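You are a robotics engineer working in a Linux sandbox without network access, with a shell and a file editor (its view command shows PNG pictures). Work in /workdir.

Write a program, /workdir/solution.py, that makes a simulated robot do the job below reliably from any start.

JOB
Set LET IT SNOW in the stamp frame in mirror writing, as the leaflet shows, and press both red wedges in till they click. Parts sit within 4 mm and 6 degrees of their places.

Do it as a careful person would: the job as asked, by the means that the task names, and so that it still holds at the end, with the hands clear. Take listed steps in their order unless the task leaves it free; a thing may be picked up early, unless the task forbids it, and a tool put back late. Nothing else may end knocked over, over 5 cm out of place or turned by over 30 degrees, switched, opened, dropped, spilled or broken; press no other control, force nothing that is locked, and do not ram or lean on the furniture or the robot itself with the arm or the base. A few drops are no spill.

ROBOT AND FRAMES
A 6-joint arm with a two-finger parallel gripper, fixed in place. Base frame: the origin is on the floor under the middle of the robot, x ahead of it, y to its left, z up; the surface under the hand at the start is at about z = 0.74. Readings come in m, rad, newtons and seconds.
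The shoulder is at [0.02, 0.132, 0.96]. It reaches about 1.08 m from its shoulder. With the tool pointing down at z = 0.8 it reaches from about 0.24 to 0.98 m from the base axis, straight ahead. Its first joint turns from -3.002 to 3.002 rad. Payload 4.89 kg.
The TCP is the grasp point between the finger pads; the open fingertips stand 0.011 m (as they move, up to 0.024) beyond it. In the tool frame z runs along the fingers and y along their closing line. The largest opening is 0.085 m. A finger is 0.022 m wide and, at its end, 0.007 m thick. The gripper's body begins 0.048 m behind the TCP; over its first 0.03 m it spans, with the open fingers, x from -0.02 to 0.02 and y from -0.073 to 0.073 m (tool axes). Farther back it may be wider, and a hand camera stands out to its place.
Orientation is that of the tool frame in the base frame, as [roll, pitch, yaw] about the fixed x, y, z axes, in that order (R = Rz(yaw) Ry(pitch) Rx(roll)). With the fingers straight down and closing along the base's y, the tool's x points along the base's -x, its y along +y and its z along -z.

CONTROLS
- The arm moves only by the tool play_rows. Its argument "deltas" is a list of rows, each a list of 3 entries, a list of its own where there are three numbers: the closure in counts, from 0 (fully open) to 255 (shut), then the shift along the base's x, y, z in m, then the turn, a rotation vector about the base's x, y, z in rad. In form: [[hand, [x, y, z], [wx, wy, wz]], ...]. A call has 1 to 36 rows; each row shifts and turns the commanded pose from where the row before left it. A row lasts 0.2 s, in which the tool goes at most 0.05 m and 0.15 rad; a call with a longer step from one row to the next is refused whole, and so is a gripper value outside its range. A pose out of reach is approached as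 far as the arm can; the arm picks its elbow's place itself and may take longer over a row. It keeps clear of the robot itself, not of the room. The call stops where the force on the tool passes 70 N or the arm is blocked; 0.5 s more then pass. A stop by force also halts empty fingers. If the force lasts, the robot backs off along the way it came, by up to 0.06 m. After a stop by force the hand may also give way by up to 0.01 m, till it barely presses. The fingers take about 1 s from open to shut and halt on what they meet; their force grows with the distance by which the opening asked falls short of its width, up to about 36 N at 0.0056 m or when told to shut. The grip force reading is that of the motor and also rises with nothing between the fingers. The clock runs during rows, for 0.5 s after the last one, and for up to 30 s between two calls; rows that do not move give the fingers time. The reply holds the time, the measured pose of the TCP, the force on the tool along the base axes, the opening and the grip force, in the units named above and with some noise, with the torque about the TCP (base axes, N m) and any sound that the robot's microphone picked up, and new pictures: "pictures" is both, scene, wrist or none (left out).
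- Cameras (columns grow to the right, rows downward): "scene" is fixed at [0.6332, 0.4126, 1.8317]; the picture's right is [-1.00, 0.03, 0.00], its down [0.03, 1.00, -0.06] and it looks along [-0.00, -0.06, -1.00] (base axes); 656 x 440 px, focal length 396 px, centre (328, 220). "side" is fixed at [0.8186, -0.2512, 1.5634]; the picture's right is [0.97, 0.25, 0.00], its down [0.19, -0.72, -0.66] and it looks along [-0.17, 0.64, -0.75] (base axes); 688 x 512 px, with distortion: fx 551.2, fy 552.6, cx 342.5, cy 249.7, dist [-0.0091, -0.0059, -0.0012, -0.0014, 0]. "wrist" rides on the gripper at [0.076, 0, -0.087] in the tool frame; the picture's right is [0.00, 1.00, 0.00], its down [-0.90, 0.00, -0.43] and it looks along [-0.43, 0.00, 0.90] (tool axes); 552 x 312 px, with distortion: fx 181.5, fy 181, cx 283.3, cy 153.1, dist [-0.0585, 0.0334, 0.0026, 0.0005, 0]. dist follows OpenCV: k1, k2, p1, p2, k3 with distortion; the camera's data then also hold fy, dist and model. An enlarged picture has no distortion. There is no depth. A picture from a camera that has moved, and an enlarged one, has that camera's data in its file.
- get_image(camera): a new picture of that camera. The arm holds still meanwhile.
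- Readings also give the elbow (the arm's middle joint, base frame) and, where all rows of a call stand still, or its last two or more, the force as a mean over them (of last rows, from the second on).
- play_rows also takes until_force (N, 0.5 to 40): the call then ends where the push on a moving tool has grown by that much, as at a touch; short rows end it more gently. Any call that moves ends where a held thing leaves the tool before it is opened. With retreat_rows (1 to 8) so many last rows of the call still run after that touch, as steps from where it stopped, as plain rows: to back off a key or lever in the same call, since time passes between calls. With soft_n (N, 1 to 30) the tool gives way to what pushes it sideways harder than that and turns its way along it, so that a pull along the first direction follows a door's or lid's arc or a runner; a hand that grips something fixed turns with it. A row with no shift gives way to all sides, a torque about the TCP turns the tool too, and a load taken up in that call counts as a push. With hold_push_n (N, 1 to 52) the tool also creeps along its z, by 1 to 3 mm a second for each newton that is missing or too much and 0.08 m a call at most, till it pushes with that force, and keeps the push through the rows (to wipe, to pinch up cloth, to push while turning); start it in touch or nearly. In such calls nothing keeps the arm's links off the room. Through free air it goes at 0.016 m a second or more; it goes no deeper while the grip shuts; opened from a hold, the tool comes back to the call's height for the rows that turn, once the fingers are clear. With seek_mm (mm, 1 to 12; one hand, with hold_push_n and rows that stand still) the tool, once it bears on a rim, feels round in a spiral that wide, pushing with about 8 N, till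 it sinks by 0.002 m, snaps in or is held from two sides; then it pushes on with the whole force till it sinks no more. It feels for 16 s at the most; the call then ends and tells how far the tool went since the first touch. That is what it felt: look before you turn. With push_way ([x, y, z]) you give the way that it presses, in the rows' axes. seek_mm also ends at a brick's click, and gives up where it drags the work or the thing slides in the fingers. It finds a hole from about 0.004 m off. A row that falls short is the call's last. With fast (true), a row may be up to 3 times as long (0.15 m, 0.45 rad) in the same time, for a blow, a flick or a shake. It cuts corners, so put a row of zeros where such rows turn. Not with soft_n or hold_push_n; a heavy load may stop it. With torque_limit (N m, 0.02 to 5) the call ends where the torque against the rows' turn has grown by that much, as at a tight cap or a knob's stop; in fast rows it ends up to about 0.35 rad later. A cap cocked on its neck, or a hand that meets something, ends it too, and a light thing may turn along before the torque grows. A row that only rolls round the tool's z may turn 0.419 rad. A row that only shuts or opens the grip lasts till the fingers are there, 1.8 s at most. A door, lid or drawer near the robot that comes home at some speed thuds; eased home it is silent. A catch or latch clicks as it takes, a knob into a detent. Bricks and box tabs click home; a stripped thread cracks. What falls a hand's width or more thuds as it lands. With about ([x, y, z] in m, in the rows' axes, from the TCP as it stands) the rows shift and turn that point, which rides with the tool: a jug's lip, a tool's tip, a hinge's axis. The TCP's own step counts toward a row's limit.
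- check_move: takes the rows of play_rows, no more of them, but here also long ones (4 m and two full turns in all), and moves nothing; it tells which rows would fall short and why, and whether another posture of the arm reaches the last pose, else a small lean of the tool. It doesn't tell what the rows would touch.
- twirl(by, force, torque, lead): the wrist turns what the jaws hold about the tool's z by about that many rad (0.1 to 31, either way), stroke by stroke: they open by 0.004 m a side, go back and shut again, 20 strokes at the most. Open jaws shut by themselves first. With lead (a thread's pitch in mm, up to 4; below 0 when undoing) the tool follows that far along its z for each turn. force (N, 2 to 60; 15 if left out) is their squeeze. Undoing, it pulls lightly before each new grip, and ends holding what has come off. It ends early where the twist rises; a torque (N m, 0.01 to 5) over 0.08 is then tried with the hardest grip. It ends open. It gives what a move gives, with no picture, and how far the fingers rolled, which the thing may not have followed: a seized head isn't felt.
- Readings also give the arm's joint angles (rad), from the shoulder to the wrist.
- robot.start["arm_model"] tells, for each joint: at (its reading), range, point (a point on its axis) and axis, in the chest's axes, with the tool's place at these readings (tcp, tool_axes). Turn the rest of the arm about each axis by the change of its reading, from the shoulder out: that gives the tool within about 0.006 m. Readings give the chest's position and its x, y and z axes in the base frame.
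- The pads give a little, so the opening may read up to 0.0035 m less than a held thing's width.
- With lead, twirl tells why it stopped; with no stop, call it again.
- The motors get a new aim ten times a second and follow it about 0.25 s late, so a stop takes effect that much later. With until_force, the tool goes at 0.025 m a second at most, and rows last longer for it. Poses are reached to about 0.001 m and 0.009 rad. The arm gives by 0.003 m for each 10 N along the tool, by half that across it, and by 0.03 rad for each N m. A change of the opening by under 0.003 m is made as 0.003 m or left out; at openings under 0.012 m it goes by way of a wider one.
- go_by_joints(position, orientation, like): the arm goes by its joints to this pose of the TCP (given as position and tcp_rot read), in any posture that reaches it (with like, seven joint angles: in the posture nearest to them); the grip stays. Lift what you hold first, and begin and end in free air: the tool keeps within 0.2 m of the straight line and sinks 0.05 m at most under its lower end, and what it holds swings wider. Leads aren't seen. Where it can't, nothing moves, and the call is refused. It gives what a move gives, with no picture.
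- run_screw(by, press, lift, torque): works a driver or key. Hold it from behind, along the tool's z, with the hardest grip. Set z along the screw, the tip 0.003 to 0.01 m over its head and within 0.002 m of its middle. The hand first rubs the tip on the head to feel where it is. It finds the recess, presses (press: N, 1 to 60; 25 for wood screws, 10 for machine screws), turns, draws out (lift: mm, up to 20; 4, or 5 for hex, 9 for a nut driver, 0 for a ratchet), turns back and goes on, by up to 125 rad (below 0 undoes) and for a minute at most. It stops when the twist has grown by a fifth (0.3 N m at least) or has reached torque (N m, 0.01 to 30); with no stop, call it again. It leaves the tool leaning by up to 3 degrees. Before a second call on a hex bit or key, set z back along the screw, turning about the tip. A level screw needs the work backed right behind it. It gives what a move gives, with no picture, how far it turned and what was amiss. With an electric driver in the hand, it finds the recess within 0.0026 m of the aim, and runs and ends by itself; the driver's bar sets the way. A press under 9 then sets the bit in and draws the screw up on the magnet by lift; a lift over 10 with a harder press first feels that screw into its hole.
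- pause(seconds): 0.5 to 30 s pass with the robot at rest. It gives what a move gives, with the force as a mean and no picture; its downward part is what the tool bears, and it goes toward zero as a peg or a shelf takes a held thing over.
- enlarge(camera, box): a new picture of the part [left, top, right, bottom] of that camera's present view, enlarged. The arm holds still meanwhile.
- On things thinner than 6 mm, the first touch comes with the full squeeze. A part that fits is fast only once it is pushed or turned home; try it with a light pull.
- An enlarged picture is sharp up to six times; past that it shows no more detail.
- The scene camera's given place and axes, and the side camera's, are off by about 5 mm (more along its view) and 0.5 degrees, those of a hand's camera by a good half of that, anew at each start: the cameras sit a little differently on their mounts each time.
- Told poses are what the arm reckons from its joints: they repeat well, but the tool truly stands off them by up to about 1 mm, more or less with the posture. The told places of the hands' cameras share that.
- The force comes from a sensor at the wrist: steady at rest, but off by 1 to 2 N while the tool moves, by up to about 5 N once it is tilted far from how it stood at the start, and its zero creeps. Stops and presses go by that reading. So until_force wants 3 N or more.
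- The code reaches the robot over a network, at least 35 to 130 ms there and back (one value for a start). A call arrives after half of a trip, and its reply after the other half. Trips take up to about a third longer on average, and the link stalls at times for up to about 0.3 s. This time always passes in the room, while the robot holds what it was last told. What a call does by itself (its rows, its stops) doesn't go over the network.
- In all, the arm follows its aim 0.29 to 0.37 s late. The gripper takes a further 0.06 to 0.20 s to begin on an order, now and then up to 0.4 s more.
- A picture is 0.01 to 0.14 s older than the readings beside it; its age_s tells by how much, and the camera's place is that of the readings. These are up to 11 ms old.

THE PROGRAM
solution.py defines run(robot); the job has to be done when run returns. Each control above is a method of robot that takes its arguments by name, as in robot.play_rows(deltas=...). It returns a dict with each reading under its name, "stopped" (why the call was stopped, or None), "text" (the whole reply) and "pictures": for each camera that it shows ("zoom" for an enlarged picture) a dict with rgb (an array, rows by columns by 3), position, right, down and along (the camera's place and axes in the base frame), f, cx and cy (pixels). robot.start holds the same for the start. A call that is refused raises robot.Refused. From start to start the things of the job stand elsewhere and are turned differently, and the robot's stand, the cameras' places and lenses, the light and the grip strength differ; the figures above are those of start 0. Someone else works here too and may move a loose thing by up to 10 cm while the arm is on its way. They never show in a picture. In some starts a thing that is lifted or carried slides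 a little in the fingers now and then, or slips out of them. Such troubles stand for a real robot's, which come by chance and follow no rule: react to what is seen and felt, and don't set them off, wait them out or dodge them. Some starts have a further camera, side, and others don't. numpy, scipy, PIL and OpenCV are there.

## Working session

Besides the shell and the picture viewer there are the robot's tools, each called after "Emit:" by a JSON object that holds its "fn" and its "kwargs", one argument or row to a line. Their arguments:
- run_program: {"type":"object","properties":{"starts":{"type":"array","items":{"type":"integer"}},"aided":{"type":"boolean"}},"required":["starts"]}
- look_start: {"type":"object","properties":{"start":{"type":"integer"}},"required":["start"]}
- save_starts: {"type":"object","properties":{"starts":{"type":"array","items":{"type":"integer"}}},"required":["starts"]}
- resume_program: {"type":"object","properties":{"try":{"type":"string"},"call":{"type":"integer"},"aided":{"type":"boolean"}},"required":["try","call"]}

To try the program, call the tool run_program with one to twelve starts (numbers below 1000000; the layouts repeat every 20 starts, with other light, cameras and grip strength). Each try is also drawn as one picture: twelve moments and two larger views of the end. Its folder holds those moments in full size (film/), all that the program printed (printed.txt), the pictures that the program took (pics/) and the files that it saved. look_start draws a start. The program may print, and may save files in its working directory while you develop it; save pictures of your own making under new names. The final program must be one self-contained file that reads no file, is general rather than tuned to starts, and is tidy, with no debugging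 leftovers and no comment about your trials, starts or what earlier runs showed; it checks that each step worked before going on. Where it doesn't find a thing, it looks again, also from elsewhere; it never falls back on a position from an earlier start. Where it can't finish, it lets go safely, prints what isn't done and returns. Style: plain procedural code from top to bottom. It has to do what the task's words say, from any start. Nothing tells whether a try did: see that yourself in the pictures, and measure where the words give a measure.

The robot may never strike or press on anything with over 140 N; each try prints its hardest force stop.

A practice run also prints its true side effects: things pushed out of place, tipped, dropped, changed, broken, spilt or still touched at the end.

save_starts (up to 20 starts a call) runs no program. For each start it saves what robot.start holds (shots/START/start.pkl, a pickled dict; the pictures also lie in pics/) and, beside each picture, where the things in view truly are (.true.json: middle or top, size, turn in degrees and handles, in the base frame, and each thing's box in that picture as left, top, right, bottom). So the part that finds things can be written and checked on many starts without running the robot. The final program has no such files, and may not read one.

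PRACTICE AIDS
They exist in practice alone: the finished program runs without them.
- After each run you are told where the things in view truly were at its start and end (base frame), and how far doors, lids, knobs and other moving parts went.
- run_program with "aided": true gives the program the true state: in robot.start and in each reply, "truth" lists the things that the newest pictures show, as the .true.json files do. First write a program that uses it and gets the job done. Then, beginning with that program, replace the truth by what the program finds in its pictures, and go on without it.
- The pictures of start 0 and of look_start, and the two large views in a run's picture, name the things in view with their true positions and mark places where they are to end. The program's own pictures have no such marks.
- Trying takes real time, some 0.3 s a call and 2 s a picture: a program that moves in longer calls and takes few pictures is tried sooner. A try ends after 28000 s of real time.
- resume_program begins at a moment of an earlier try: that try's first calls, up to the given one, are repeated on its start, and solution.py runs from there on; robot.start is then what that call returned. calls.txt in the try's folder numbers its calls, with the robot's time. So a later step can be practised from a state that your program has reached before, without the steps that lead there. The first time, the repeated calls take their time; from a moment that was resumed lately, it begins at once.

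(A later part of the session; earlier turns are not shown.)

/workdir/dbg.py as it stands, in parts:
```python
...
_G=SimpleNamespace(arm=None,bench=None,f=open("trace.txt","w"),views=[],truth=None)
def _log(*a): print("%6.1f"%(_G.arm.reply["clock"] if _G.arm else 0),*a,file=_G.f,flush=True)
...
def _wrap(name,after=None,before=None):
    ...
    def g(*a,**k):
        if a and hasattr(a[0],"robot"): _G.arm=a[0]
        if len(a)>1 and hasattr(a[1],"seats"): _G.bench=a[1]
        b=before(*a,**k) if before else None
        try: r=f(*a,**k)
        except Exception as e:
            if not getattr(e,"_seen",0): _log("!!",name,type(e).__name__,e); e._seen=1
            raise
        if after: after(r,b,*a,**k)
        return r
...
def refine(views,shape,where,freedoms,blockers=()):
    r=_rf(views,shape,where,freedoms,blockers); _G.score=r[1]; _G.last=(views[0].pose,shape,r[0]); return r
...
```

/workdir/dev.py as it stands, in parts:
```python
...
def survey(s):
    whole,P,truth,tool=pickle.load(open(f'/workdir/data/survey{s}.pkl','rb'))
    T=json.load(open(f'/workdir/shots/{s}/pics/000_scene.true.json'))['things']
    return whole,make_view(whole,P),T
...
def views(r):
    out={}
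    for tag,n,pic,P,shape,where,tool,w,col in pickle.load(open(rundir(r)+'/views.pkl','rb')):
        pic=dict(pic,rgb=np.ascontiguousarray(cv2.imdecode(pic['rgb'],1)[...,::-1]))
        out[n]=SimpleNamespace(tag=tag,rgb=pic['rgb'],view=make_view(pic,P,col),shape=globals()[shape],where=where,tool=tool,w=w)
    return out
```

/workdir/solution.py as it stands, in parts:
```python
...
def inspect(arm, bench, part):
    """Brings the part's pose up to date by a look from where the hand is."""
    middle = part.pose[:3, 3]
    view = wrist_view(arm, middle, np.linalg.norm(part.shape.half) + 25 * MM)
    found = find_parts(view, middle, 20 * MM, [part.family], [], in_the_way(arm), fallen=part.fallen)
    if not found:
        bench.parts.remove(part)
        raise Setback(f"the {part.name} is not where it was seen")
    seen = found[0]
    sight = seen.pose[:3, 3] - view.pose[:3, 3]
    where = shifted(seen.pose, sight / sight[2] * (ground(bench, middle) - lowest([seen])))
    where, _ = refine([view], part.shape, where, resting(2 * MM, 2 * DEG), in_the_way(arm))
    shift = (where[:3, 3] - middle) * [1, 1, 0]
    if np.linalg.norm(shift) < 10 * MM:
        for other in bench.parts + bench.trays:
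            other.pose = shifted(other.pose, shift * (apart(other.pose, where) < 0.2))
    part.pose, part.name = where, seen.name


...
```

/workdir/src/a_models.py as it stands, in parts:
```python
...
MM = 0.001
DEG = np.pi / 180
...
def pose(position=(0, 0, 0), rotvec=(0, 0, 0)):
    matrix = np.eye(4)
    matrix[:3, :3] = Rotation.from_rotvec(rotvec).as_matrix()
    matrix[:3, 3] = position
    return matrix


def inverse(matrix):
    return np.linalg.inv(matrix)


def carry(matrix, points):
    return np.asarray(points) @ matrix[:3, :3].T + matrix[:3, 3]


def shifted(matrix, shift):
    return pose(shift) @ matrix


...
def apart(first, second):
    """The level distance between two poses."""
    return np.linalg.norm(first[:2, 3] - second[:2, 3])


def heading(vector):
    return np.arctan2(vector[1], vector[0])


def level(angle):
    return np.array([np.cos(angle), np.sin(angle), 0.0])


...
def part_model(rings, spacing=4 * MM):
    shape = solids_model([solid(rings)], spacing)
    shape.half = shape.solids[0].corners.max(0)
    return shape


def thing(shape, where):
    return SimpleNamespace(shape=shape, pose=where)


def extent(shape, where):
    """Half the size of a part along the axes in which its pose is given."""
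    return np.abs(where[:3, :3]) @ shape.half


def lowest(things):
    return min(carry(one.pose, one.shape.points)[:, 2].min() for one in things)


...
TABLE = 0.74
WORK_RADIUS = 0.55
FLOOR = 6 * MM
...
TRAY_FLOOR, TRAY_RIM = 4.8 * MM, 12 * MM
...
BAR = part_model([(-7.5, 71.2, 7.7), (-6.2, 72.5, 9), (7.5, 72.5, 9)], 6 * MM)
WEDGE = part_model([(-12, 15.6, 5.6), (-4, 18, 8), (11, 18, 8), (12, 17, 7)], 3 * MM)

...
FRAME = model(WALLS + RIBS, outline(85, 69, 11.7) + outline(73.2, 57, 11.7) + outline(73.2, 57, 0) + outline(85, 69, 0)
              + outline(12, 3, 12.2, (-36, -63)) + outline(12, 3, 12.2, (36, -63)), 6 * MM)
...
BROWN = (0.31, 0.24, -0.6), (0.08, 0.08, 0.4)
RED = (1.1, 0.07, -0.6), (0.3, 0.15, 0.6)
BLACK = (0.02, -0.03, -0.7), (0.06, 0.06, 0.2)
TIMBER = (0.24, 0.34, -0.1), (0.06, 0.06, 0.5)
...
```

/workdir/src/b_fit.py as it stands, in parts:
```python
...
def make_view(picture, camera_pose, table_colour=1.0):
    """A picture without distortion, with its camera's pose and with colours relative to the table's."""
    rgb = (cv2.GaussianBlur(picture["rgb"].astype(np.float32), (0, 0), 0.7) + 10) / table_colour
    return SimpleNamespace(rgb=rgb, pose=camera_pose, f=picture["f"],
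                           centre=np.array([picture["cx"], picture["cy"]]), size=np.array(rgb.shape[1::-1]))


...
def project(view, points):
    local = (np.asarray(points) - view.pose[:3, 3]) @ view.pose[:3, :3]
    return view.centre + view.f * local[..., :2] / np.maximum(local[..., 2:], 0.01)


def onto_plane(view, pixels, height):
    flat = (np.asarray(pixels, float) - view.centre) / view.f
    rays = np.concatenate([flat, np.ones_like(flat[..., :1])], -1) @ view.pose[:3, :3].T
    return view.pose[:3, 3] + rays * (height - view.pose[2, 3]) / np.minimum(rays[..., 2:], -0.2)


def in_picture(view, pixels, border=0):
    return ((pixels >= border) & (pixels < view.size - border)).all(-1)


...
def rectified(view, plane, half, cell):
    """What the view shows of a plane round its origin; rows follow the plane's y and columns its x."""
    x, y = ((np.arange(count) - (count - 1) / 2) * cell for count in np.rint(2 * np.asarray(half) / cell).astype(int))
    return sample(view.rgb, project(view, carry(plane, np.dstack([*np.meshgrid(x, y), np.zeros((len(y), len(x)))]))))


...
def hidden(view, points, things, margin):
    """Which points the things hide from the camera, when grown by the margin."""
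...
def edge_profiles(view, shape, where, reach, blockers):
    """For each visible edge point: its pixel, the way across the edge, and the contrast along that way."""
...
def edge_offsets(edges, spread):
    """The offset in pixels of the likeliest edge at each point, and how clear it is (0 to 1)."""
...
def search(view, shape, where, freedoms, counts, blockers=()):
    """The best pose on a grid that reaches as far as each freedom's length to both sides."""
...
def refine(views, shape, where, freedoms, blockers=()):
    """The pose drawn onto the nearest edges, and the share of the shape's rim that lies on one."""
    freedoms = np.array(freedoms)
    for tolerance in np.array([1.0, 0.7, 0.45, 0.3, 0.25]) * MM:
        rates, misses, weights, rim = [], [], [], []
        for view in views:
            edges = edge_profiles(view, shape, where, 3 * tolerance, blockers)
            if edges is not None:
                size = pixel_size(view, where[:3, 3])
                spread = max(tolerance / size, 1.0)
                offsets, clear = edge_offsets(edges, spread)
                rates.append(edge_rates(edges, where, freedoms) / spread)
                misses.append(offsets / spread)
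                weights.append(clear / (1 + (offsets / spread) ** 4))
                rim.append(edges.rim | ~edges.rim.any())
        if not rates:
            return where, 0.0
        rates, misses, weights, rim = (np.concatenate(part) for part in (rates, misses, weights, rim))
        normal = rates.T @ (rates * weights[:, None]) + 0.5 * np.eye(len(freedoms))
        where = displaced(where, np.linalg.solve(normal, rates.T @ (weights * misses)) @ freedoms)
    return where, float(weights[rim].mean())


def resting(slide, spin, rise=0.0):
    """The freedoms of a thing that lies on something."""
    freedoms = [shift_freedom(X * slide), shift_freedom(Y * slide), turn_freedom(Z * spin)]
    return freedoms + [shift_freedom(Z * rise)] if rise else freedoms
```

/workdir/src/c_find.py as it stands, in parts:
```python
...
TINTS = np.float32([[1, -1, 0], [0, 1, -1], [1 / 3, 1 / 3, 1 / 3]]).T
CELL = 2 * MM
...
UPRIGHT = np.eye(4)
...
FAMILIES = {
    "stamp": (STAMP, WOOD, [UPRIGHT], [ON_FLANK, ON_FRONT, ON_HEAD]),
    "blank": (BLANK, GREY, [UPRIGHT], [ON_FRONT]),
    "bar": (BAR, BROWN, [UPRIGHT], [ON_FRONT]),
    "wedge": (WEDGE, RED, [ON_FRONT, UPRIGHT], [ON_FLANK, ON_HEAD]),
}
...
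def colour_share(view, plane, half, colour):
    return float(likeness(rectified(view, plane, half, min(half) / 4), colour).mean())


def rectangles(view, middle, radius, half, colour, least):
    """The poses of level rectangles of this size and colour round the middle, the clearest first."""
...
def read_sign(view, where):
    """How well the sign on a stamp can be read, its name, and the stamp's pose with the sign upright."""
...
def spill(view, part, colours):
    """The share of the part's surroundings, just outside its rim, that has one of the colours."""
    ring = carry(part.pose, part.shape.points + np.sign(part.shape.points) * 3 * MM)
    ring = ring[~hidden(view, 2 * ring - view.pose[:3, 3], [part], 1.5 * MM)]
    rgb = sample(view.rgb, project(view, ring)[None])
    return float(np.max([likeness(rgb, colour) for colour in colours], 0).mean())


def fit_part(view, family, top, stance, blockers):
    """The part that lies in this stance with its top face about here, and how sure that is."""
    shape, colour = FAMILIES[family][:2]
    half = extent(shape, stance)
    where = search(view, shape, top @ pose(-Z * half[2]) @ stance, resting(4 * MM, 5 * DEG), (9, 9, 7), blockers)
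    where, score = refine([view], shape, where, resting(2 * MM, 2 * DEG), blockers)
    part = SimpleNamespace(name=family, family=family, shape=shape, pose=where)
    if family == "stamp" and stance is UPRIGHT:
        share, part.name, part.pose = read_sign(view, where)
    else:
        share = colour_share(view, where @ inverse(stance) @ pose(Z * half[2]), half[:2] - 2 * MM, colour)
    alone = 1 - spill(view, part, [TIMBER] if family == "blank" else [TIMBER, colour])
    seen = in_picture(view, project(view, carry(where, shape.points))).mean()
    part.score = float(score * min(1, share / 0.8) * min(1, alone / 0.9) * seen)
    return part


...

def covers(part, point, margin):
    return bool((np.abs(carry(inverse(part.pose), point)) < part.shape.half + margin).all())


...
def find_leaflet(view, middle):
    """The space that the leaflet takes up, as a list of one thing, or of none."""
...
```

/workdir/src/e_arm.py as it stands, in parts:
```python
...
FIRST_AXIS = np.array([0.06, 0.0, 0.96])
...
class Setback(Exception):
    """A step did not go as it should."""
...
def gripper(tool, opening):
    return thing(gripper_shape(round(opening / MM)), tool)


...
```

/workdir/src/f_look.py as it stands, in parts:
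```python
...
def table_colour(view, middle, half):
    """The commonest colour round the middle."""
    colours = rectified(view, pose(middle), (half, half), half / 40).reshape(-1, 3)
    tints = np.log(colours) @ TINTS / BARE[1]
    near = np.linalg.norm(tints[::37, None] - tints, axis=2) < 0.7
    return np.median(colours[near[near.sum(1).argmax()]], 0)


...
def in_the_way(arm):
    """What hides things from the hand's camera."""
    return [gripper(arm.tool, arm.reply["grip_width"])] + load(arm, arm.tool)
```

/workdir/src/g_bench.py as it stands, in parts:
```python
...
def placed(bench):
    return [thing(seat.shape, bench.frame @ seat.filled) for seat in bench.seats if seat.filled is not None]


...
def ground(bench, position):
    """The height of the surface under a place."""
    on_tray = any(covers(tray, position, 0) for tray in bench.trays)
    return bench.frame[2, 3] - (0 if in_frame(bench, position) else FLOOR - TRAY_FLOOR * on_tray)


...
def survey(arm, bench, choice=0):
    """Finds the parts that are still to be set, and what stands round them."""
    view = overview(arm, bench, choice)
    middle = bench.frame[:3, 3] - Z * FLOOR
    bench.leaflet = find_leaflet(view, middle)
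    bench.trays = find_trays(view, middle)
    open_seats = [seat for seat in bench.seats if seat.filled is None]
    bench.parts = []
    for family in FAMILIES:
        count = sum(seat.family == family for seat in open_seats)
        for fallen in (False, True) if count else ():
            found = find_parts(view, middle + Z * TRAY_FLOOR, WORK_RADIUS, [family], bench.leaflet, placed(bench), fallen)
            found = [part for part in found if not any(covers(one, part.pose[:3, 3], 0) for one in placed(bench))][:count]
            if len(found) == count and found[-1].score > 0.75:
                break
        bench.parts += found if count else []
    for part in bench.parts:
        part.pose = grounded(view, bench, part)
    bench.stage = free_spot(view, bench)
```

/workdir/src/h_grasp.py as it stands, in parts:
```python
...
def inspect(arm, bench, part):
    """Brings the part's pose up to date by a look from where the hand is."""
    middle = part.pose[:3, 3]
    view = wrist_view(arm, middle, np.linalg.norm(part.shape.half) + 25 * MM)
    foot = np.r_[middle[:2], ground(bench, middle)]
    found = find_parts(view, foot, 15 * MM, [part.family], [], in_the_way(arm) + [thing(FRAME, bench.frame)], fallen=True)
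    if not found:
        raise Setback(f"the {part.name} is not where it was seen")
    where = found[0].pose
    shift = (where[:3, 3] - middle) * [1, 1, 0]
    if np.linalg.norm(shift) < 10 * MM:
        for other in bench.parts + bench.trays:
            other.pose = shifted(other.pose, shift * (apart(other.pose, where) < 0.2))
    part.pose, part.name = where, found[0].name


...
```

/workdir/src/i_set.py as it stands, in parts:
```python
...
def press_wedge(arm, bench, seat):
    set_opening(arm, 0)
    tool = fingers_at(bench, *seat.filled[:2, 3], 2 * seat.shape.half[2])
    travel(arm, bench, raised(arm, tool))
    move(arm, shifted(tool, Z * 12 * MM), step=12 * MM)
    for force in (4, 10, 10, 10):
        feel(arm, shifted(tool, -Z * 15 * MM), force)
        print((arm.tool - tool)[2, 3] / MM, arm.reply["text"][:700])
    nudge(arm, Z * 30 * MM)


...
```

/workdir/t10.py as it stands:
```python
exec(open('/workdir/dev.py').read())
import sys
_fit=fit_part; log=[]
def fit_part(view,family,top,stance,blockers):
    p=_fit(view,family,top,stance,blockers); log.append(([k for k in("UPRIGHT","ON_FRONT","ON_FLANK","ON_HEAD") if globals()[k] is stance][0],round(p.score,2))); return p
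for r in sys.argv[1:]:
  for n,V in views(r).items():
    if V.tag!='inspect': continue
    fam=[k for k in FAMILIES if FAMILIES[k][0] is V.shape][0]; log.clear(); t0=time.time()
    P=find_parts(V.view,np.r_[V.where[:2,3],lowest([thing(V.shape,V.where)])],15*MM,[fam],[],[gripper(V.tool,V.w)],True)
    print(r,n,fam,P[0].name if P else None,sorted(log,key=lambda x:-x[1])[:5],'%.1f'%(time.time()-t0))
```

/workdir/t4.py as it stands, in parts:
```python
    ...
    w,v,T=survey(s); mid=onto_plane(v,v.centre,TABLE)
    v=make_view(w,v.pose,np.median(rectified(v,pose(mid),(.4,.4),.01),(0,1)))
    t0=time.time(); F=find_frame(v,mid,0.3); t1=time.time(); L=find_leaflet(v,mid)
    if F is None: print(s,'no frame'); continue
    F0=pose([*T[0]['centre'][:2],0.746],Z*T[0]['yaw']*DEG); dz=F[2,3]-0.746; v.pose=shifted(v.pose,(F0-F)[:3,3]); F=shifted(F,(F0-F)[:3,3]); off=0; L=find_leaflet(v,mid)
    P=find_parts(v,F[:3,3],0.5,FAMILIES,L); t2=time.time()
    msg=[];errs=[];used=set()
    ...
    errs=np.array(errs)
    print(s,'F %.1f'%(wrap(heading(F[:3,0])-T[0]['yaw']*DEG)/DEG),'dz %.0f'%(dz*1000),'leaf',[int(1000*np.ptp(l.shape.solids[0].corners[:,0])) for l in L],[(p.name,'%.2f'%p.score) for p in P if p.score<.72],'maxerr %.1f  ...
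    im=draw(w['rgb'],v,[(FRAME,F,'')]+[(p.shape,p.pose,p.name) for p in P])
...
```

View /workdir/pics/a.png

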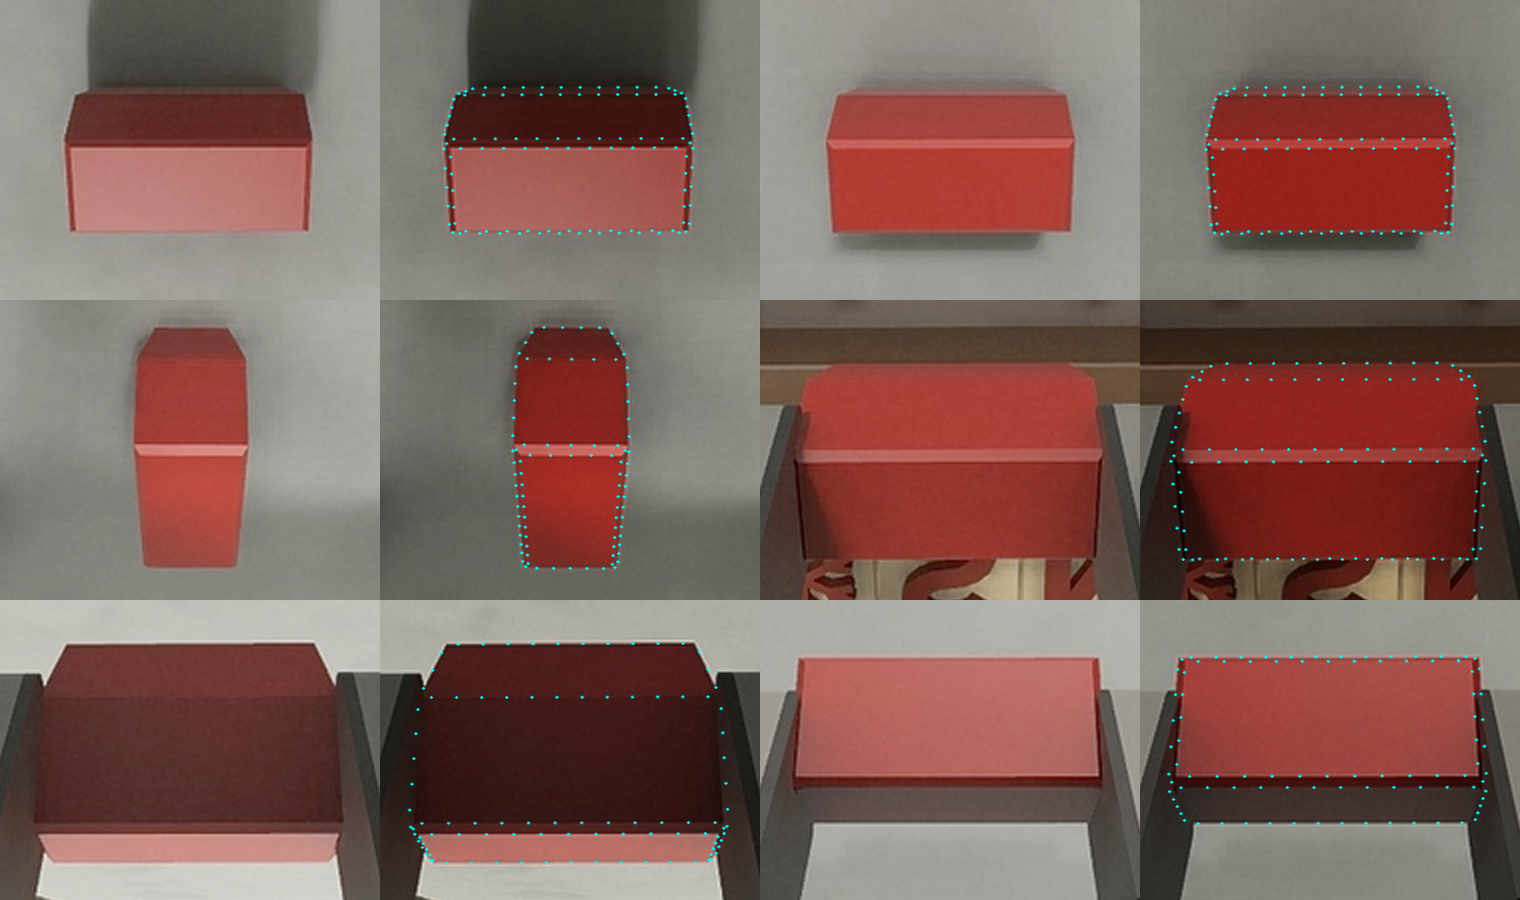

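```bash
cd /workdir && python3 - <<'EOF'
exec(open('/workdir/dev.py').read())
V=[v for v in views('018').values() if v.shape is WEDGE and v.tag in('inspect','load')]
for fx,fy,z,c in [(15.6,5.6,-4,1),(15,5,-4,1),(15.3,5.3,-4,1),(15.6,5,-4,1),(15,4.7,-4,1),(15,5,-3.5,1),(15,5,-4.5,1),(15,5,-4,.8),(15,5,-4,1.2),(14.7,5,-4,1)]:
    S=part_model([(-12,fx,fy),(z,18,8),(12-c,18,8),(12,18-c,8-c)],3*MM)
    sc=[refine([v.view],S,v.where,resting(2*MM,2*DEG,2*MM*(v.tag=='load')),[gripper(v.tool,v.w)])[1] for v in V]
    print(fx,fy,z,c,'%.3f %.3f'%(np.mean(sc),min(sc)))
v,F=None,None
w,v,T=survey(7); mid=onto_plane(v,v.centre,TABLE); v=make_view(w,v.pose); v.rgb/=table_colour(v,mid,.3)
away=heading(mid-FIRST_AXIS)
behind = np.log(rectified(v, pose(mid + 0.28 * level(away), Z * away), (0.06, 0.12), CELL)).reshape(-1, 3) @ TINTS
colour = np.median(behind[behind[:, 2] >= np.percentile(behind[:, 2], 75)], 0); print(colour,mid,T[0]['centre'],len(find_leaflet(v,mid)),len(find_leaflet(v,np.r_[T[0]['centre'][:2],TABLE])))
EOF
```

```text
15.6 5.6 -4 1 0.846 0.589
15 5 -4 1 0.754 0.611
15.3 5.3 -4 1 0.829 0.634
15.6 5 -4 1 0.778 0.644
15 4.7 -4 1 0.679 0.391
15 5 -3.5 1 0.765 0.603
15 5 -4.5 1 0.755 0.578
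15 5 -4 0.8 0.771 0.582
15 5 -4 1.2 0.791 0.668
14.7 5 -4 1 0.751 0.597
[0.002 0.004 0.004] [0.608 0.243 0.74 ] [0.663, 0.349, 0.749] 0 1
```

```bash
cd /workdir && python3 - <<'EOF'
s=open('src/a_models.py').read()
s=s.replace("[(-12, 15.6, 5.6), (-4, 18, 8)","[(-12, 15.5, 5.4), (-4, 18, 8)")
open('src/a_models.py','w').write(s)
s=open('src/b_fit.py').read()
s=s.replace("np.array([1.0, 0.7, 0.45, 0.3, 0.25]) * MM","np.array([1.0, 0.7, 0.5, 0.35, 0.35]) * MM")
open('src/b_fit.py','w').write(s)
s=open('src/c_find.py').read()
a=s.index('def fit_part'); b=s.index('def covers')
s=s[:a]+'''def fit_part(view, family, foot, stance, blockers):
    """The part that stands in this stance about on this foot, and how sure that is."""
    shape, colour = FAMILIES[family][:2]
    half = extent(shape, stance)
    where = search(view, shape, foot @ pose(Z * half[2]) @ stance, resting(6 * MM, 6 * DEG), (13, 13, 7), blockers)
    where, score = refine([view], shape, where, resting(2 * MM, 2 * DEG), blockers)
    part = SimpleNamespace(name=family, family=family, shape=shape, pose=where)
    if family == "stamp" and stance is UPRIGHT:
        share, part.name, part.pose = read_sign(view, where)
    else:
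        share = colour_share(view, where @ inverse(stance) @ pose(Z * half[2]), half[:2] - 2 * MM, colour)
    alone = 1 - spill(view, part, [TIMBER] if family == "blank" else [TIMBER, colour])
    seen = in_picture(view, project(view, carry(where, shape.points))).mean()
    part.score = float(score * min(1, share / 0.8) * min(1, alone / 0.9) * seen)
    return part


def best_fit(view, family, foot, stances, blockers):
    """The likeliest part about on this foot, in any of the stances and any quarter turn."""
    fits = []
    for stance in stances:
        quarters = 4 if family == "wedge" and abs(stance[2, 2]) < 0.5 else 2
        fits += [fit_part(view, family, foot @ pose(rotvec=Z * k * np.pi / 2), stance, blockers) for k in range(quarters)]
    return max(fits, key=lambda part: part.score)


def find_parts(view, middle, radius, family, stances, leaflet, blockers):
    """The parts of a family that lie round the middle and at its height, the surest first."""
    shape, colour = FAMILIES[family][:2]
    parts = []
    for stance in stances:
        half = extent(shape, stance)
        tops = rectangles(view, middle + Z * 2 * half[2], radius, half, colour, 0.3)
        feet = [shifted(top, -Z * 2 * half[2]) for top in tops]
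        feet = [foot for foot in feet if not hidden(view, foot[None, :3, 3], leaflet, 8 * MM)[0]]
        parts += [best_fit(view, family, foot, [stance], blockers) for foot in feet[:30]]
    kept = []
    for part in sorted(parts, key=lambda part: -part.score):
        if part.score > 0.5 and not any(covers(other, part.pose[:3, 3], 5 * MM) for other in kept + blockers):
            kept.append(part)
    return kept


'''+s[b:]
open('src/c_find.py','w').write(s)
s=open('src/g_bench.py').read()
a=s.index('    open_seats = ['); b=s.index('    for part in bench.parts:\n        part.pose = grounded')
s=s[:a]+'''    bench.parts = []
    for family, (_, _, usual, fallen) in FAMILIES.items():
        count = sum(seat.family == family and seat.filled is None for seat in bench.seats)
        found = []
        for stances in (usual, usual + fallen):
            if sum(part.score > 0.75 for part in found) < count:
                found = find_parts(view, middle + Z * TRAY_FLOOR, WORK_RADIUS, family, stances, bench.leaflet, placed(bench))
        bench.parts += found[:count]
'''+s[b:]
open('src/g_bench.py','w').write(s)
s=open('src/h_grasp.py').read()
a=s.index('    foot = np.r_[middle[:2]'); b=s.index('    shift = (where')
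s=s[:a]+'''    side = min(part.pose[:3, :3].T, key=lambda axis: abs(axis[2]))
    foot = pose(np.r_[middle[:2], ground(bench, middle)], Z * heading(side))
    _, _, usual, fallen = FAMILIES[part.family]
    seen = best_fit(view, part.family, foot, usual + fallen, in_the_way(arm) + [thing(FRAME, bench.frame)] + placed(bench))
    if seen.score < 0.5:
        raise Setback(f"the {part.name} is not where it was seen")
    where = seen.pose
'''+s[b:]
s=s.replace("where, found[0].name","where, seen.name")
open('src/h_grasp.py','w').write(s)
s=open('t10.py').read()
a=s.index('    P=find_parts'); 
s=s[:a]+'''    rng=np.random.default_rng(n); side=min(V.where[:3,:3].T,key=lambda a:abs(a[2]))
    P=best_fit(V.view,fam,pose(np.r_[V.where[:2,3]+rng.uniform(-.005,.005,2),lowest([thing(V.shape,V.where)])],Z*(heading(side)+rng.uniform(-.05,.05))),FAMILIES[fam][2]+FAMILIES[fam][3],[gripper(V.tool,V.w)])
    log.sort(key=lambda x:-x[1])
    if log[0][1]<.85 or log[0][1]-log[1][1]<.2 or apart(P.pose,V.where)>.001: print(r,n,fam,P.name,log[:3],'%.1f'%(apart(P.pose,V.where)/MM),'%.1f'%(time.time()-t0))
'''
open('t10.py','w').write(s)
s=open('t4.py').read()
s=s.replace("v=make_view(w,v.pose,np.median(rectified(v,pose(mid),(.4,.4),.01),(0,1)))","v.rgb/=table_colour(v,mid,.3)").replace("off=0; L=find_leaflet(v,mid)","off=0; L=find_leaflet(v,F[:3,3]-Z*FLOOR)")
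s=s.replace("P=find_parts(v,F[:3,3],0.5,FAMILIES,L)","P=[p for f,c in zip(FAMILIES,(11,1,2,2)) for p in find_parts(v,F[:3,3]-Z*.001,0.55,f,FAMILIES[f][2],L,[])[:c]]").replace("p.score<.72","p.score<.8").replace(",extra,",",len(P),")
open('t4.py','w').write(s)
EOF
python3 t10.py 018 019; python3 t4.py
```

```text
018 42 stamp I [('UPRIGHT', 0.95), ('ON_HEAD', 0.88), ('ON_FLANK', 0.75)] 0.0 0.1
018 87 wedge wedge [('UPRIGHT', 0.63), ('ON_FRONT', 0.4), ('ON_HEAD', 0.37)] 0.0 0.2
018 88 wedge wedge [('UPRIGHT', 0.62), ('ON_HEAD', 0.5), ('ON_FRONT', 0.4)] 0.0 0.2
018 103 wedge wedge [('UPRIGHT', 0.75), ('ON_HEAD', 0.51), ('ON_FRONT', 0.43)] 0.0 0.2
018 104 wedge wedge [('UPRIGHT', 0.76), ('ON_HEAD', 0.61), ('ON_FRONT', 0.48)] 0.0 0.2
018 123 wedge wedge [('UPRIGHT', 0.67), ('ON_HEAD', 0.51), ('ON_FLANK', 0.32)] 0.0 0.2
019 56 stamp I [('UPRIGHT', 0.97), ('ON_HEAD', 0.8), ('ON_FLANK', 0.72)] 0.0 0.1
019 57 stamp I [('UPRIGHT', 0.97), ('ON_HEAD', 0.83), ('ON_FLANK', 0.77)] 0.0 0.1
0 F -0.3 dz -5 leaf [431] [] maxerr 1.7 minscore 0.88 [] 16 t 0.4 6.8
1 F 0.1 dz -1 leaf [465] [] maxerr 2.7 minscore 0.87 [] 16 t 0.6 6.5
2 F -0.9 dz 12 leaf [431] [] maxerr 5.1 minscore 0.87 [] 16 t 0.6 6.7
3 F -0.1 dz -1 leaf [431] [] maxerr 1.4 minscore 0.92 [] 16 t 0.5 6.6
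4 F 0.4 dz 4 leaf [430] [('wedge', '0.66')] maxerr 1.5 minscore 0.87 [] 16 t 0.6 6.4
5 F -0.1 dz 7 leaf [430] [] maxerr 2.8 minscore 0.82 [] 16 t 0.4 7.1
6 F -0.3 dz 4 leaf [431] [('wedge', '0.77')] maxerr 2.7 minscore 0.83 [] 16 t 1.1 7.7
7 F -0.2 dz -0 leaf [430] [] maxerr 2.5 minscore 0.87 [] 16 t 0.6 7.0
8 F 0.5 dz 10 leaf [431] [] maxerr 1.8 minscore 0.91 [] 16 t 0.6 6.2
9 F -0.8 dz -6 leaf [434] [('O', '0.77')] maxerr 3.1 minscore 0.77 [] 16 t 0.5 6.2
10 F 0.1 dz 12 leaf [430] [('O', '0.72'), ('wedge', '0.73')] maxerr 2.6 minscore 0.72 [] 16 t 0.5 6.3
11 F 0.1 dz 2 leaf [432] [('bar', '0.78')] maxerr 2.2 minscore 0.78 [] 16 t 0.5 6.7
12 F 0.1 dz 10 leaf [435] [('bar', '0.79'), ('wedge', '0.80'), ('wedge', '0.77')] maxerr 2.6 minscore 0.79 [] 16 t 0.5 6.8
13 F -0.1 dz 0 leaf [463] [('L', '0.79'), ('snowflake', '0.78'), ('wedge', '0.76')] maxerr 1.9 minscore 0.78 [] 16 t 0.5 6.7
14 F 0.9 dz 3 leaf [433] [] maxerr 4.7 minscore 0.89 [] 16 t 0.5 6.8
15 F 0.2 dz -8 leaf [431] [('wedge', '0.80')] maxerr 3.2 minscore 0.81 [] 16 t 0.5 7.0
16 F -0.3 dz -0 leaf [431] [] maxerr 2.7 minscore 0.83 [] 16 t 0.5 7.1
17 F 0.4 dz 12 leaf [431] [] maxerr 1.7 minscore 0.91 [] 16 t 0.6 6.6
18 F 0.4 dz 5 leaf [430] [('snowflake', '0.76'), ('blank', '0.75')] maxerr 3.5 minscore 0.75 [] 16 t 0.5 6.3
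19 F 0.3 dz 6 leaf [431] [] maxerr 1.2 minscore 0.86 [] 16 t 0.4 6.4
```

```bash
cd /workdir && python3 - <<'EOF'
exec(open('/workdir/dev.py').read())
V=views('018'); ims=[]
for n in (87,88,103,123,122):
    v=V[n]; B=[gripper(v.tool,v.w)]
    w,sc=refine([v.view],WEDGE,v.where,resting(2*MM,2*DEG),B); part=thing(WEDGE,w)
    w2,sc2=refine([v.view],WEDGE,v.where,resting(2*MM,2*DEG,2*MM),B)
    print(n,sc,sc2,(w2-w)[:3,3]/MM,colour_share(v.view,w@pose(Z*.012),WEDGE.half[:2]-.002,RED),spill(v.view,part,[TIMBER,RED]))
    e=edge_profiles(v.view,WEDGE,w,1*MM,B); off,cl=edge_offsets(e,1.5)
    if n in(88,): print(np.c_[e.points*1000,off,cl][e.rim].round(1).tolist())
EOF
```

```text
87 0.8221106932694623 0.8496716160184118 [-0.11  -0.169 -0.387] 0.6254016160964966 0.11558268964290619
88 0.6336719854821408 0.7688249520929266 [ 0.434  0.684 -1.568] 0.9673787355422974 0.11481183022260666
[[14.0, 5.4, -12.0, 0.8, 1.0], [10.8, 5.4, -12.0, 0.2, 1.0], [7.8, 5.4, -12.0, 0.2, 1.0], [4.6, 5.4, -12.0, 3.3, 1.0], [1.5, 5.4, -12.0, 3.6, 1.0], [-1.5, 5.4, -12.0, 3.5, 1.0], [-4.7, 5.4, -12.0, 3.5, 1.0], [-7.8, 5.4, -12.0, 3.4, 1.0], [-10.9, 5.4, -12.0, 0.2, 1.0], [-13.9, 5.4, -12.0, 3.3, 1.0], [-18.0, 6.4, 11.0, 0.4, 1.0], [-18.0, 3.2, 11.0, 0.4, 1.0], [-18.0, 0.0, 11.0, 0.5, 1.0], [-18.0, -3.2, 11.0, 0.5, 1.0], [-18.0, -6.4, 11.0, 0.5, 1.0], [-16.5, -8.0, 11.0, 0.9, 1.0], [-13.5, -8.0, 11.0, 1.2, 1.0], [-10.5, -8.0, 11.0, 1.7, 1.0], [-7.5, -8.0, 11.0, 1.7, 1.0], [-4.5, -8.0, 11.0, 1.7, 1.0], [-1.5, -8.0, 11.0, 1.7, 1.0], [1.5, -8.0, 11.0, 1.7, 1.0], [4.5, -8.0, 11.0, 1.7, 1.0], [7.5, -8.0, 11.0, 1.6, 1.0], [10.5, -8.0, 11.0, 1.6, 1.0], [13.5, -8.0, 11.0, 1.4, 1.0], [16.5, -8.0, 11.0, 0.7, 1.0], [18.0, -6.4, 11.0, 0.2, 1.0], [18.0, -3.2, 11.0, 0.4, 1.0], [18.0, 0.0, 11.0, 0.4, 1.0], [18.0,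 3.2, 11.0, 0.5, 1.0], [18.0, 6.4, 11.0, 0.4, 1.0], [15.9, 5.8, -10.7, -0.0, 1.0], [16.8, 6.7, -8.0, -2.0, 1.0], [17.6, 7.6, -5.3, -0.7, 1.0], [-15.9, 5.8, -10.7, 0.1, 1.0], [-16.8, 6.7, -8.0, 1.1, 1.0], [-17.6, 7.6, -5.3, 0.4, 1.0], [18.0, 8.0, -2.5, -0.3, 1.0], [18.0, 8.0, 0.5, -0.5, 1.0], [18.0, 8.0, 3.5, -0.5, 1.0], [18.0, 8.0, 6.5, -0.5, 1.0], [18.0, 8.0, 9.5, -0.5, 1.0], [-18.0, 8.0, -2.5, 0.4, 1.0], [-18.0, 8.0, 0.5, 0.4, 1.0], [-18.0, 8.0, 3.5, 0.4, 1.0], [-18.0, 8.0, 6.5, 0.4, 1.0], [-18.0, 8.0, 9.5, 0.5, 1.0]]
103 0.9434361939263355 0.9587318767274766 [-0.157 -0.249 -0.577] 0.6448209881782532 0.11463715136051178
123 0.8841706182300347 0.8922575731981716 [-0.159 -0.247 -0.57 ] 0.6161093711853027 0.11263924092054367
122 0.9514814291277635 0.9874228951737134 [ 0.461  0.804 -0.662] 0.9974839091300964 0.11555588990449905
```

```bash
cd /workdir && python3 - <<'EOF'
s=open('src/a_models.py').read()
s=s.replace("RED = (1.1, 0.07, -0.6), (0.3, 0.15, 0.6)","RED = (1.0, 0.07, -0.5), (0.35, 0.15, 0.7)")
open('src/a_models.py','w').write(s)
s=open('src/c_find.py').read()
s=s.replace("    shape, colour = FAMILIES[family][:2]\n    half = extent(shape, stance)\n    where = search","    shape, colour, usual, _ = FAMILIES[family]\n    half = extent(shape, stance)\n    where = search")
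s=s.replace("    part.score = float(score * min(1, share / 0.8) * min(1, alone / 0.9) * seen)","    likely = 1 if any(stance is one for one in usual) else 0.87\n    part.score = float(score * min(1, share / 0.8) * min(1, alone / 0.9) * seen * likely)")
open('src/c_find.py','w').write(s)
s=open('src/h_grasp.py').read()
s=s.replace("if seen.score < 0.5:","if seen.score < 0.45:")
open('src/h_grasp.py','w').write(s)
s=open('src/i_set.py').read()
s=s.replace('''print((arm.tool - tool)[2, 3] / MM, arm.reply["text"][:700])''','''_log("PRESS", (arm.tool - tool)[2, 3] / MM, {k: v for k, v in arm.reply.items() if k not in ("truth", "pictures", "text", "chest axes", "chest position", "elbow", "joint angles")})''')
open('src/i_set.py','w').write(s)
s=open('dbg.py').read()
s=s.replace('''_log("!!",name,type(e).__name__,e); e._seen=1''','''_log("!!",name,type(e).__name__,e); e._seen=1; _G.sb=getattr(_G,"sb",0)+1; pickle.dump((_G.bench,{k:v for k,v in vars(_G.arm).items() if k not in("robot","reply")}),open("state%d.pkl"%_G.sb,"wb"))''')
open('dbg.py','w').write(s)
EOF
python3 t10.py 018 019; python3 t4.py 4 6 10 12; python3 build.py src/z_run.py dbg.py
```

```text
018 42 stamp I [('UPRIGHT', 0.95), ('ON_HEAD', 0.77), ('ON_FLANK', 0.65)] 0.0 0.1
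018 87 wedge wedge [('UPRIGHT', 0.68), ('ON_FRONT', 0.39), ('ON_HEAD', 0.38)] 0.0 0.1
018 88 wedge wedge [('UPRIGHT', 0.52), ('ON_HEAD', 0.36), ('ON_FRONT', 0.33)] 0.0 0.2
018 103 wedge wedge [('UPRIGHT', 0.78), ('ON_HEAD', 0.5), ('ON_FRONT', 0.41)] 0.0 0.2
018 104 wedge wedge [('UPRIGHT', 0.63), ('ON_HEAD', 0.44), ('ON_FRONT', 0.4)] 0.0 0.2
018 122 wedge wedge [('UPRIGHT', 0.78), ('ON_HEAD', 0.4), ('ON_FRONT', 0.38)] 0.0 0.2
018 123 wedge wedge [('UPRIGHT', 0.73), ('ON_HEAD', 0.51), ('ON_FRONT', 0.35)] 0.0 0.2
018 150 wedge wedge [('UPRIGHT', 0.77), ('ON_HEAD', 0.37), ('ON_FRONT', 0.29)] 0.1 0.2
018 151 wedge wedge [('UPRIGHT', 0.75), ('ON_FRONT', 0.47), ('ON_FRONT', 0.41)] 0.1 0.2
018 169 wedge wedge [('UPRIGHT', 0.83), ('ON_FRONT', 0.4), ('ON_FRONT', 0.39)] 0.0 0.2
018 170 wedge wedge [('UPRIGHT', 0.73), ('ON_FRONT', 0.5), ('ON_HEAD', 0.4)] 0.0 0.2
4 F 0.4 dz 4 leaf [430] [('wedge', '0.64')] maxerr 1.5 minscore 0.87 [] 16 t 0.7 7.6
6 F -0.3 dz 4 leaf [431] [('wedge', '0.76')] maxerr 2.7 minscore 0.83 [] 16 t 0.8 8.4
10 F 0.1 dz 12 leaf [430] [('O', '0.72'), ('wedge', '0.71')] maxerr 2.6 minscore 0.72 [] 16 t 0.8 7.0
12 F 0.1 dz 10 leaf [435] [('bar', '0.79'), ('wedge', '0.80'), ('wedge', '0.75')] maxerr 2.6 minscore 0.79 [] 16 t 0.6 6.8
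```

Emit:
{"fn": "run_program", "kwargs": {
  "starts": [0,2,16],
  "aided": true
}}

```text
start 0: the program ran to its end; ended at 536 s after 333 calls; force stops 0; side effects: frame wedge0 is still touched; picture: runs/020_start0/film.png
truly, at the start (base frame, m): stamp frame middle [0.642, 0.411, 0.749], turned 132.0 degrees; letter l stamp middle [0.482, 0.471, 0.759], turned -106.0 degrees; letter e stamp middle [0.843, 0.279, 0.759], turned -177.0 degrees; letter t stamp middle [0.371, 0.577, 0.759], turned 4.0 degrees; blank spacer middle [0.829, 0.205, 0.757], turned -161.0 degrees; letter i stamp middle [0.837, 0.407, 0.754], turned -48.0 degrees; letter t stamp middle [0.407, 0.611, 0.759], turned -127.0 degrees; snowflake stamp middle [0.534, 0.573, 0.759], turned -37.0 degrees; letter s stamp middle [0.871, 0.1, 0.759], turned -69.0 degrees; letter n stamp middle [0.438, 0.659, 0.759], turned -150.0 degrees; letter o stamp middle [0.823, 0.138, 0.759], turned 11.0 degrees; letter w stamp middle [0.454, 0.59, 0.759], turned -134.0 degrees; snowflake stamp middle [0.894, 0.146, 0.759], turned -152.0 degrees; spacing bar middle [0.51, 0.722, 0.752], turned 139.0 degrees; spacing bar middle [0.948, 0.258, 0.752], turned -44.0 degrees; locking wedge middle [0.617, 0.625, 0.753], turned -51.0 degrees
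truly, at the end (base frame, m): stamp frame middle [0.642, 0.411, 0.749], turned 132.0 degrees; letter l stamp middle [0.57, 0.428, 0.76], turned 132.0 degrees; letter e stamp middle [0.586, 0.41, 0.76], turned 132.0 degrees; letter t stamp middle [0.602, 0.393, 0.76], turned 132.0 degrees; blank spacer middle [0.618, 0.375, 0.758], turned 132.0 degrees; letter i stamp middle [0.634, 0.357, 0.76], turned -48.0 degrees; letter t stamp middle [0.651, 0.338, 0.76], turned 132.0 degrees; snowflake stamp middle [0.606, 0.46, 0.76], turned -48.0 degrees; letter s stamp middle [0.622, 0.442, 0.76], turned -48.0 degrees; letter n stamp middle [0.638, 0.425, 0.76], turned 132.0 degrees; letter o stamp middle [0.654, 0.407, 0.76], turned -48.0 degrees; letter w stamp middle [0.67, 0.389, 0.76], turned 132.0 degrees; snowflake stamp middle [0.686, 0.37, 0.76], turned 132.0 degrees; spacing bar middle [0.629, 0.398, 0.754], turned -48.0 degrees; spacing bar middle [0.666, 0.432, 0.754], turned -48.0 degrees; locking wedge middle [0.47, 0.289, 0.748], turned -60.0 degrees
CRASH

start 2: the program ran to its end; ended at 645 s after 379 calls; force stops 0; side effects: none; picture: runs/020_start2/film.png
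truly, at the start (base frame, m): stamp frame middle [0.561, 0.477, 0.749], turned -64.0 degrees; letter l stamp middle [0.399, 0.67, 0.759], turned -42.0 degrees; letter e stamp middle [0.85, 0.293, 0.759], turned 131.0 degrees; letter t stamp middle [0.301, 0.714, 0.759], turned 95.0 degrees; blank spacer middle [0.733, 0.246, 0.757], turned -117.0 degrees; letter i stamp middle [0.777, 0.335, 0.759], turned -90.0 degrees; letter t stamp middle [0.349, 0.693, 0.759], turned 120.0 degrees; snowflake stamp middle [0.386, 0.739, 0.759], turned -132.0 degrees; letter s stamp middle [0.84, 0.217, 0.759], turned -89.0 degrees; letter n stamp middle [0.451, 0.653, 0.759], turned -133.0 degrees; letter o stamp middle [0.801, 0.383, 0.759], turned 23.0 degrees; letter w stamp middle [0.43, 0.704, 0.759], turned -118.0 degrees; snowflake stamp middle [0.721, 0.312, 0.759], turned -59.0 degrees; spacing bar middle [0.485, 0.795, 0.752], turned -42.0 degrees; spacing bar middle [0.874, 0.383, 0.752], turned -39.0 degrees; locking wedge middle [0.352, 0.775, 0.753], turned 49.0 degrees
truly, at the end (base frame, m): stamp frame middle [0.561, 0.477, 0.749], turned -64.0 degrees; letter l stamp middle [0.626, 0.44, 0.76], turned -64.0 degrees; letter e stamp middle [0.615, 0.461, 0.76], turned -64.0 degrees; letter t stamp middle [0.605, 0.483, 0.76], turned -64.0 degrees; blank spacer middle [0.594, 0.505, 0.758], turned -64.0 degrees; letter i stamp middle [0.584, 0.526, 0.76], turned -64.0 degrees; letter t stamp middle [0.573, 0.549, 0.76], turned -64.0 degrees; snowflake stamp middle [0.583, 0.419, 0.76], turned 116.0 degrees; letter s stamp middle [0.572, 0.441, 0.76], turned -64.0 degrees; letter n stamp middle [0.562, 0.462, 0.76], turned -64.0 degrees; letter o stamp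 middle [0.551, 0.484, 0.76], turned 116.0 degrees; letter w stamp middle [0.541, 0.506, 0.76], turned -64.0 degrees; snowflake stamp middle [0.53, 0.528, 0.76], turned 116.0 degrees; spacing bar middle [0.577, 0.485, 0.754], turned -64.0 degrees; spacing bar middle [0.534, 0.464, 0.754], turned 116.0 degrees; locking wedge middle [0.502, 0.488, 0.759], turned -64.0 degrees

start 16: the program ran to its end; ended at 526 s after 323 calls; force stops 0; side effects: frame wedge0 is still touched; picture: runs/020_start16/film.png
truly, at the start (base frame, m): stamp frame middle [0.696, 0.544, 0.749], turned 156.0 degrees; letter l stamp middle [0.415, 0.592, 0.759], turned -34.0 degrees; letter e stamp middle [0.826, 0.331, 0.759], turned 142.0 degrees; letter t stamp middle [0.525, 0.682, 0.759], turned -152.0 degrees; blank spacer middle [0.88, 0.209, 0.757], turned -171.0 degrees; letter i stamp middle [0.873, 0.295, 0.759], turned -88.0 degrees; letter t stamp middle [0.362, 0.704, 0.759], turned 156.0 degrees; snowflake stamp middle [0.489, 0.591, 0.759], turned 72.0 degrees; letter s stamp middle [0.855, 0.166, 0.759], turned 47.0 degrees; letter n stamp middle [0.452, 0.549, 0.759], turned -150.0 degrees; letter o stamp middle [0.783, 0.358, 0.759], turned 105.0 degrees; letter w stamp middle [0.4, 0.673, 0.759], turned 4.0 degrees; snowflake stamp middle [0.734, 0.395, 0.754], turned 136.0 degrees; spacing bar middle [0.523, 0.748, 0.752], turned -45.0 degrees; spacing bar middle [0.921, 0.351, 0.752], turned -45.0 degrees; locking wedge middle [0.457, 0.735, 0.753], turned -7.0 degrees
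truly, at the end (base frame, m): stamp frame middle [0.696, 0.544, 0.749], turned 156.0 degrees; letter l stamp middle [0.623, 0.531, 0.76], turned 156.0 degrees; letter e stamp middle [0.645, 0.521, 0.76], turned 156.0 degrees; letter t stamp middle [0.733, 0.482, 0.76], turned 156.0 degrees; blank spacer middle [0.689, 0.502, 0.758], turned 156.0 degrees; letter i stamp middle [0.711, 0.492, 0.76], turned 156.0 degrees; letter t stamp middle [0.667, 0.511, 0.76], turned 156.0 degrees; snowflake stamp middle [0.642, 0.575, 0.76], turned -24.0 degrees; letter s stamp middle [0.664, 0.565, 0.76], turned -24.0 degrees; letter n stamp middle [0.686, 0.555, 0.76], turned 156.0 degrees; letter o stamp middle [0.708, 0.545, 0.76], turned -24.0 degrees; letter w stamp middle [0.73, 0.536, 0.76], turned 156.0 degrees; snowflake stamp middle [0.752, 0.526, 0.76], turned 156.0 degrees; spacing bar middle [0.689, 0.528, 0.754], turned 156.0 degrees; spacing bar middle [0.708, 0.573, 0.754], turned -24.0 degrees; locking wedge middle [0.536, 0.408, 0.752], turned -150.0 degrees
CRASH
```

```bash
cd /workdir; grep '!!\|play\|PRESS' runs/020_*/trace.txt | cut -c6-520
```

```text
020_start0/trace.txt: 536.1 !! pick ValueError The truth value of an array with more than one element is ambiguous. Use a.any() or a.all()
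020_start16/trace.txt: 526.1 !! pick ValueError The truth value of an array with more than one element is ambiguous. Use a.any() or a.all()
020_start2/trace.txt: 620.7 PRESS 1.1111178782219344 {'stopped': "stopped in row 13: the force on the tool changed by as much as was asked; the commanded pose now lies on the row's line, as far along as the tool got", 'clock': 620.7, 'position': [0.5347, 0.4231, 0.7954], 'tcp_rot': [3.138, 0.0, -1.122], 'wrist_force': [1.6, -1.4, 0.9], 'moment': [0.25, 0.22, -0.01], 'grip_width': 0.0, 'grip_force': 23.8, "joints allow a turn about the tool's z of": [4.538, -1.396], 'stopped in row 13': "the force on the tool c
020_start2/trace.txt: 622.5 PRESS 1.1111178782219344 {'stopped': "stopped in row 6: the force on the tool changed by as much as was asked; the commanded pose now lies on the row's line, as far along as the tool got", 'clock': 622.5, 'position': [0.5348, 0.4232, 0.7954], 'tcp_rot': [3.138, 0.0, -1.122], 'wrist_force': [0.8, -1.5, 1.4], 'moment': [0.22, 0.18, 0.0], 'grip_width': 0.0, 'grip_force': 24.0, "joints allow a turn about the tool's z of": [4.538, -1.396], 'stopped in row 6': "the force on the tool chang
020_start2/trace.txt: 624.3 PRESS 1.1111178782219344 {'stopped': "stopped in row 6: the force on the tool changed by as much as was asked; the commanded pose now lies on the row's line, as far along as the tool got", 'clock': 624.3, 'position': [0.5348, 0.4231, 0.7954], 'tcp_rot': [3.138, 0.0, -1.122], 'wrist_force': [0.9, -1.7, 1.4], 'moment': [0.24, 0.21, -0.01], 'grip_width': 0.0, 'grip_force': 21.9, "joints allow a turn about the tool's z of": [4.538, -1.396], 'stopped in row 6': "the force on the tool cha
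020_start2/trace.txt: 626.1 PRESS 1.1111178782219344 {'stopped': "stopped in row 5: the force on the tool changed by as much as was asked; the commanded pose now lies on the row's line, as far along as the tool got", 'clock': 626.1, 'position': [0.5347, 0.423, 0.7954], 'tcp_rot': [-3.137, 0.002, -1.114], 'wrist_force': [0.4, -1.5, 2.3], 'moment': [0.24, 0.04, -0.03], 'grip_width': 0.0, 'grip_force': 23.5, "joints allow a turn about the tool's z of": [4.538, -1.396], 'stopped in row 5': "the force on the tool c
020_start2/trace.txt: 633.2 PRESS 1.0111178782219454 {'stopped': "stopped in row 13: the force on the tool changed by as much as was asked; the commanded pose now lies on the row's line, as far along as the tool got", 'clock': 633.2, 'position': [0.5029, 0.4885, 0.7953], 'tcp_rot': [3.136, -0.004, -1.122], 'wrist_force': [1.5, -1.2, 0.4], 'moment': [0.19, 0.22, -0.02], 'grip_width': 0.0, 'grip_force': 23.4, "joints allow a turn about the tool's z of": [4.363, -1.571], 'stopped in row 13': "the force on the too
020_start2/trace.txt: 635.0 PRESS 1.0111178782219454 {'stopped': "stopped in row 6: the force on the tool changed by as much as was asked; the commanded pose now lies on the row's line, as far along as the tool got", 'clock': 635.0, 'position': [0.503, 0.4886, 0.7953], 'tcp_rot': [3.138, -0.003, -1.114], 'wrist_force': [1.6, -1.1, 1.1], 'moment': [0.14, 0.26, -0.03], 'grip_width': 0.0, 'grip_force': 23.8, "joints allow a turn about the tool's z of": [4.363, -1.571], 'stopped in row 6': "the force on the tool c
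020_start2/trace.txt: 636.8 PRESS 1.0111178782219454 {'stopped': "stopped in row 6: the force on the tool changed by as much as was asked; the commanded pose now lies on the row's line, as far along as the tool got", 'clock': 636.8, 'position': [0.5031, 0.4887, 0.7953], 'tcp_rot': [3.14, -0.002, -1.114], 'wrist_force': [1.6, -1.2, 1.8], 'moment': [0.25, 0.18, -0.01], 'grip_width': 0.0, 'grip_force': 23.5, "joints allow a turn about the tool's z of": [4.363, -1.571], 'stopped in row 6': "the force on the tool c
020_start2/trace.txt: 638.8 PRESS 1.0111178782219454 {'stopped': "stopped in row 6: the force on the tool changed by as much as was asked; the commanded pose now lies on the row's line, as far along as the tool got", 'clock': 638.8, 'position': [0.5031, 0.4887, 0.7953], 'tcp_rot': [-3.136, -0.002, -1.121], 'wrist_force': [1.8, -1.4, 1.7], 'moment': [0.2, 0.27, -0.02], 'grip_width': 0.0, 'grip_force': 24.3, "joints allow a turn about the tool's z of": [4.363, -1.571], 'stopped in row 6': "the force on the tool 
```

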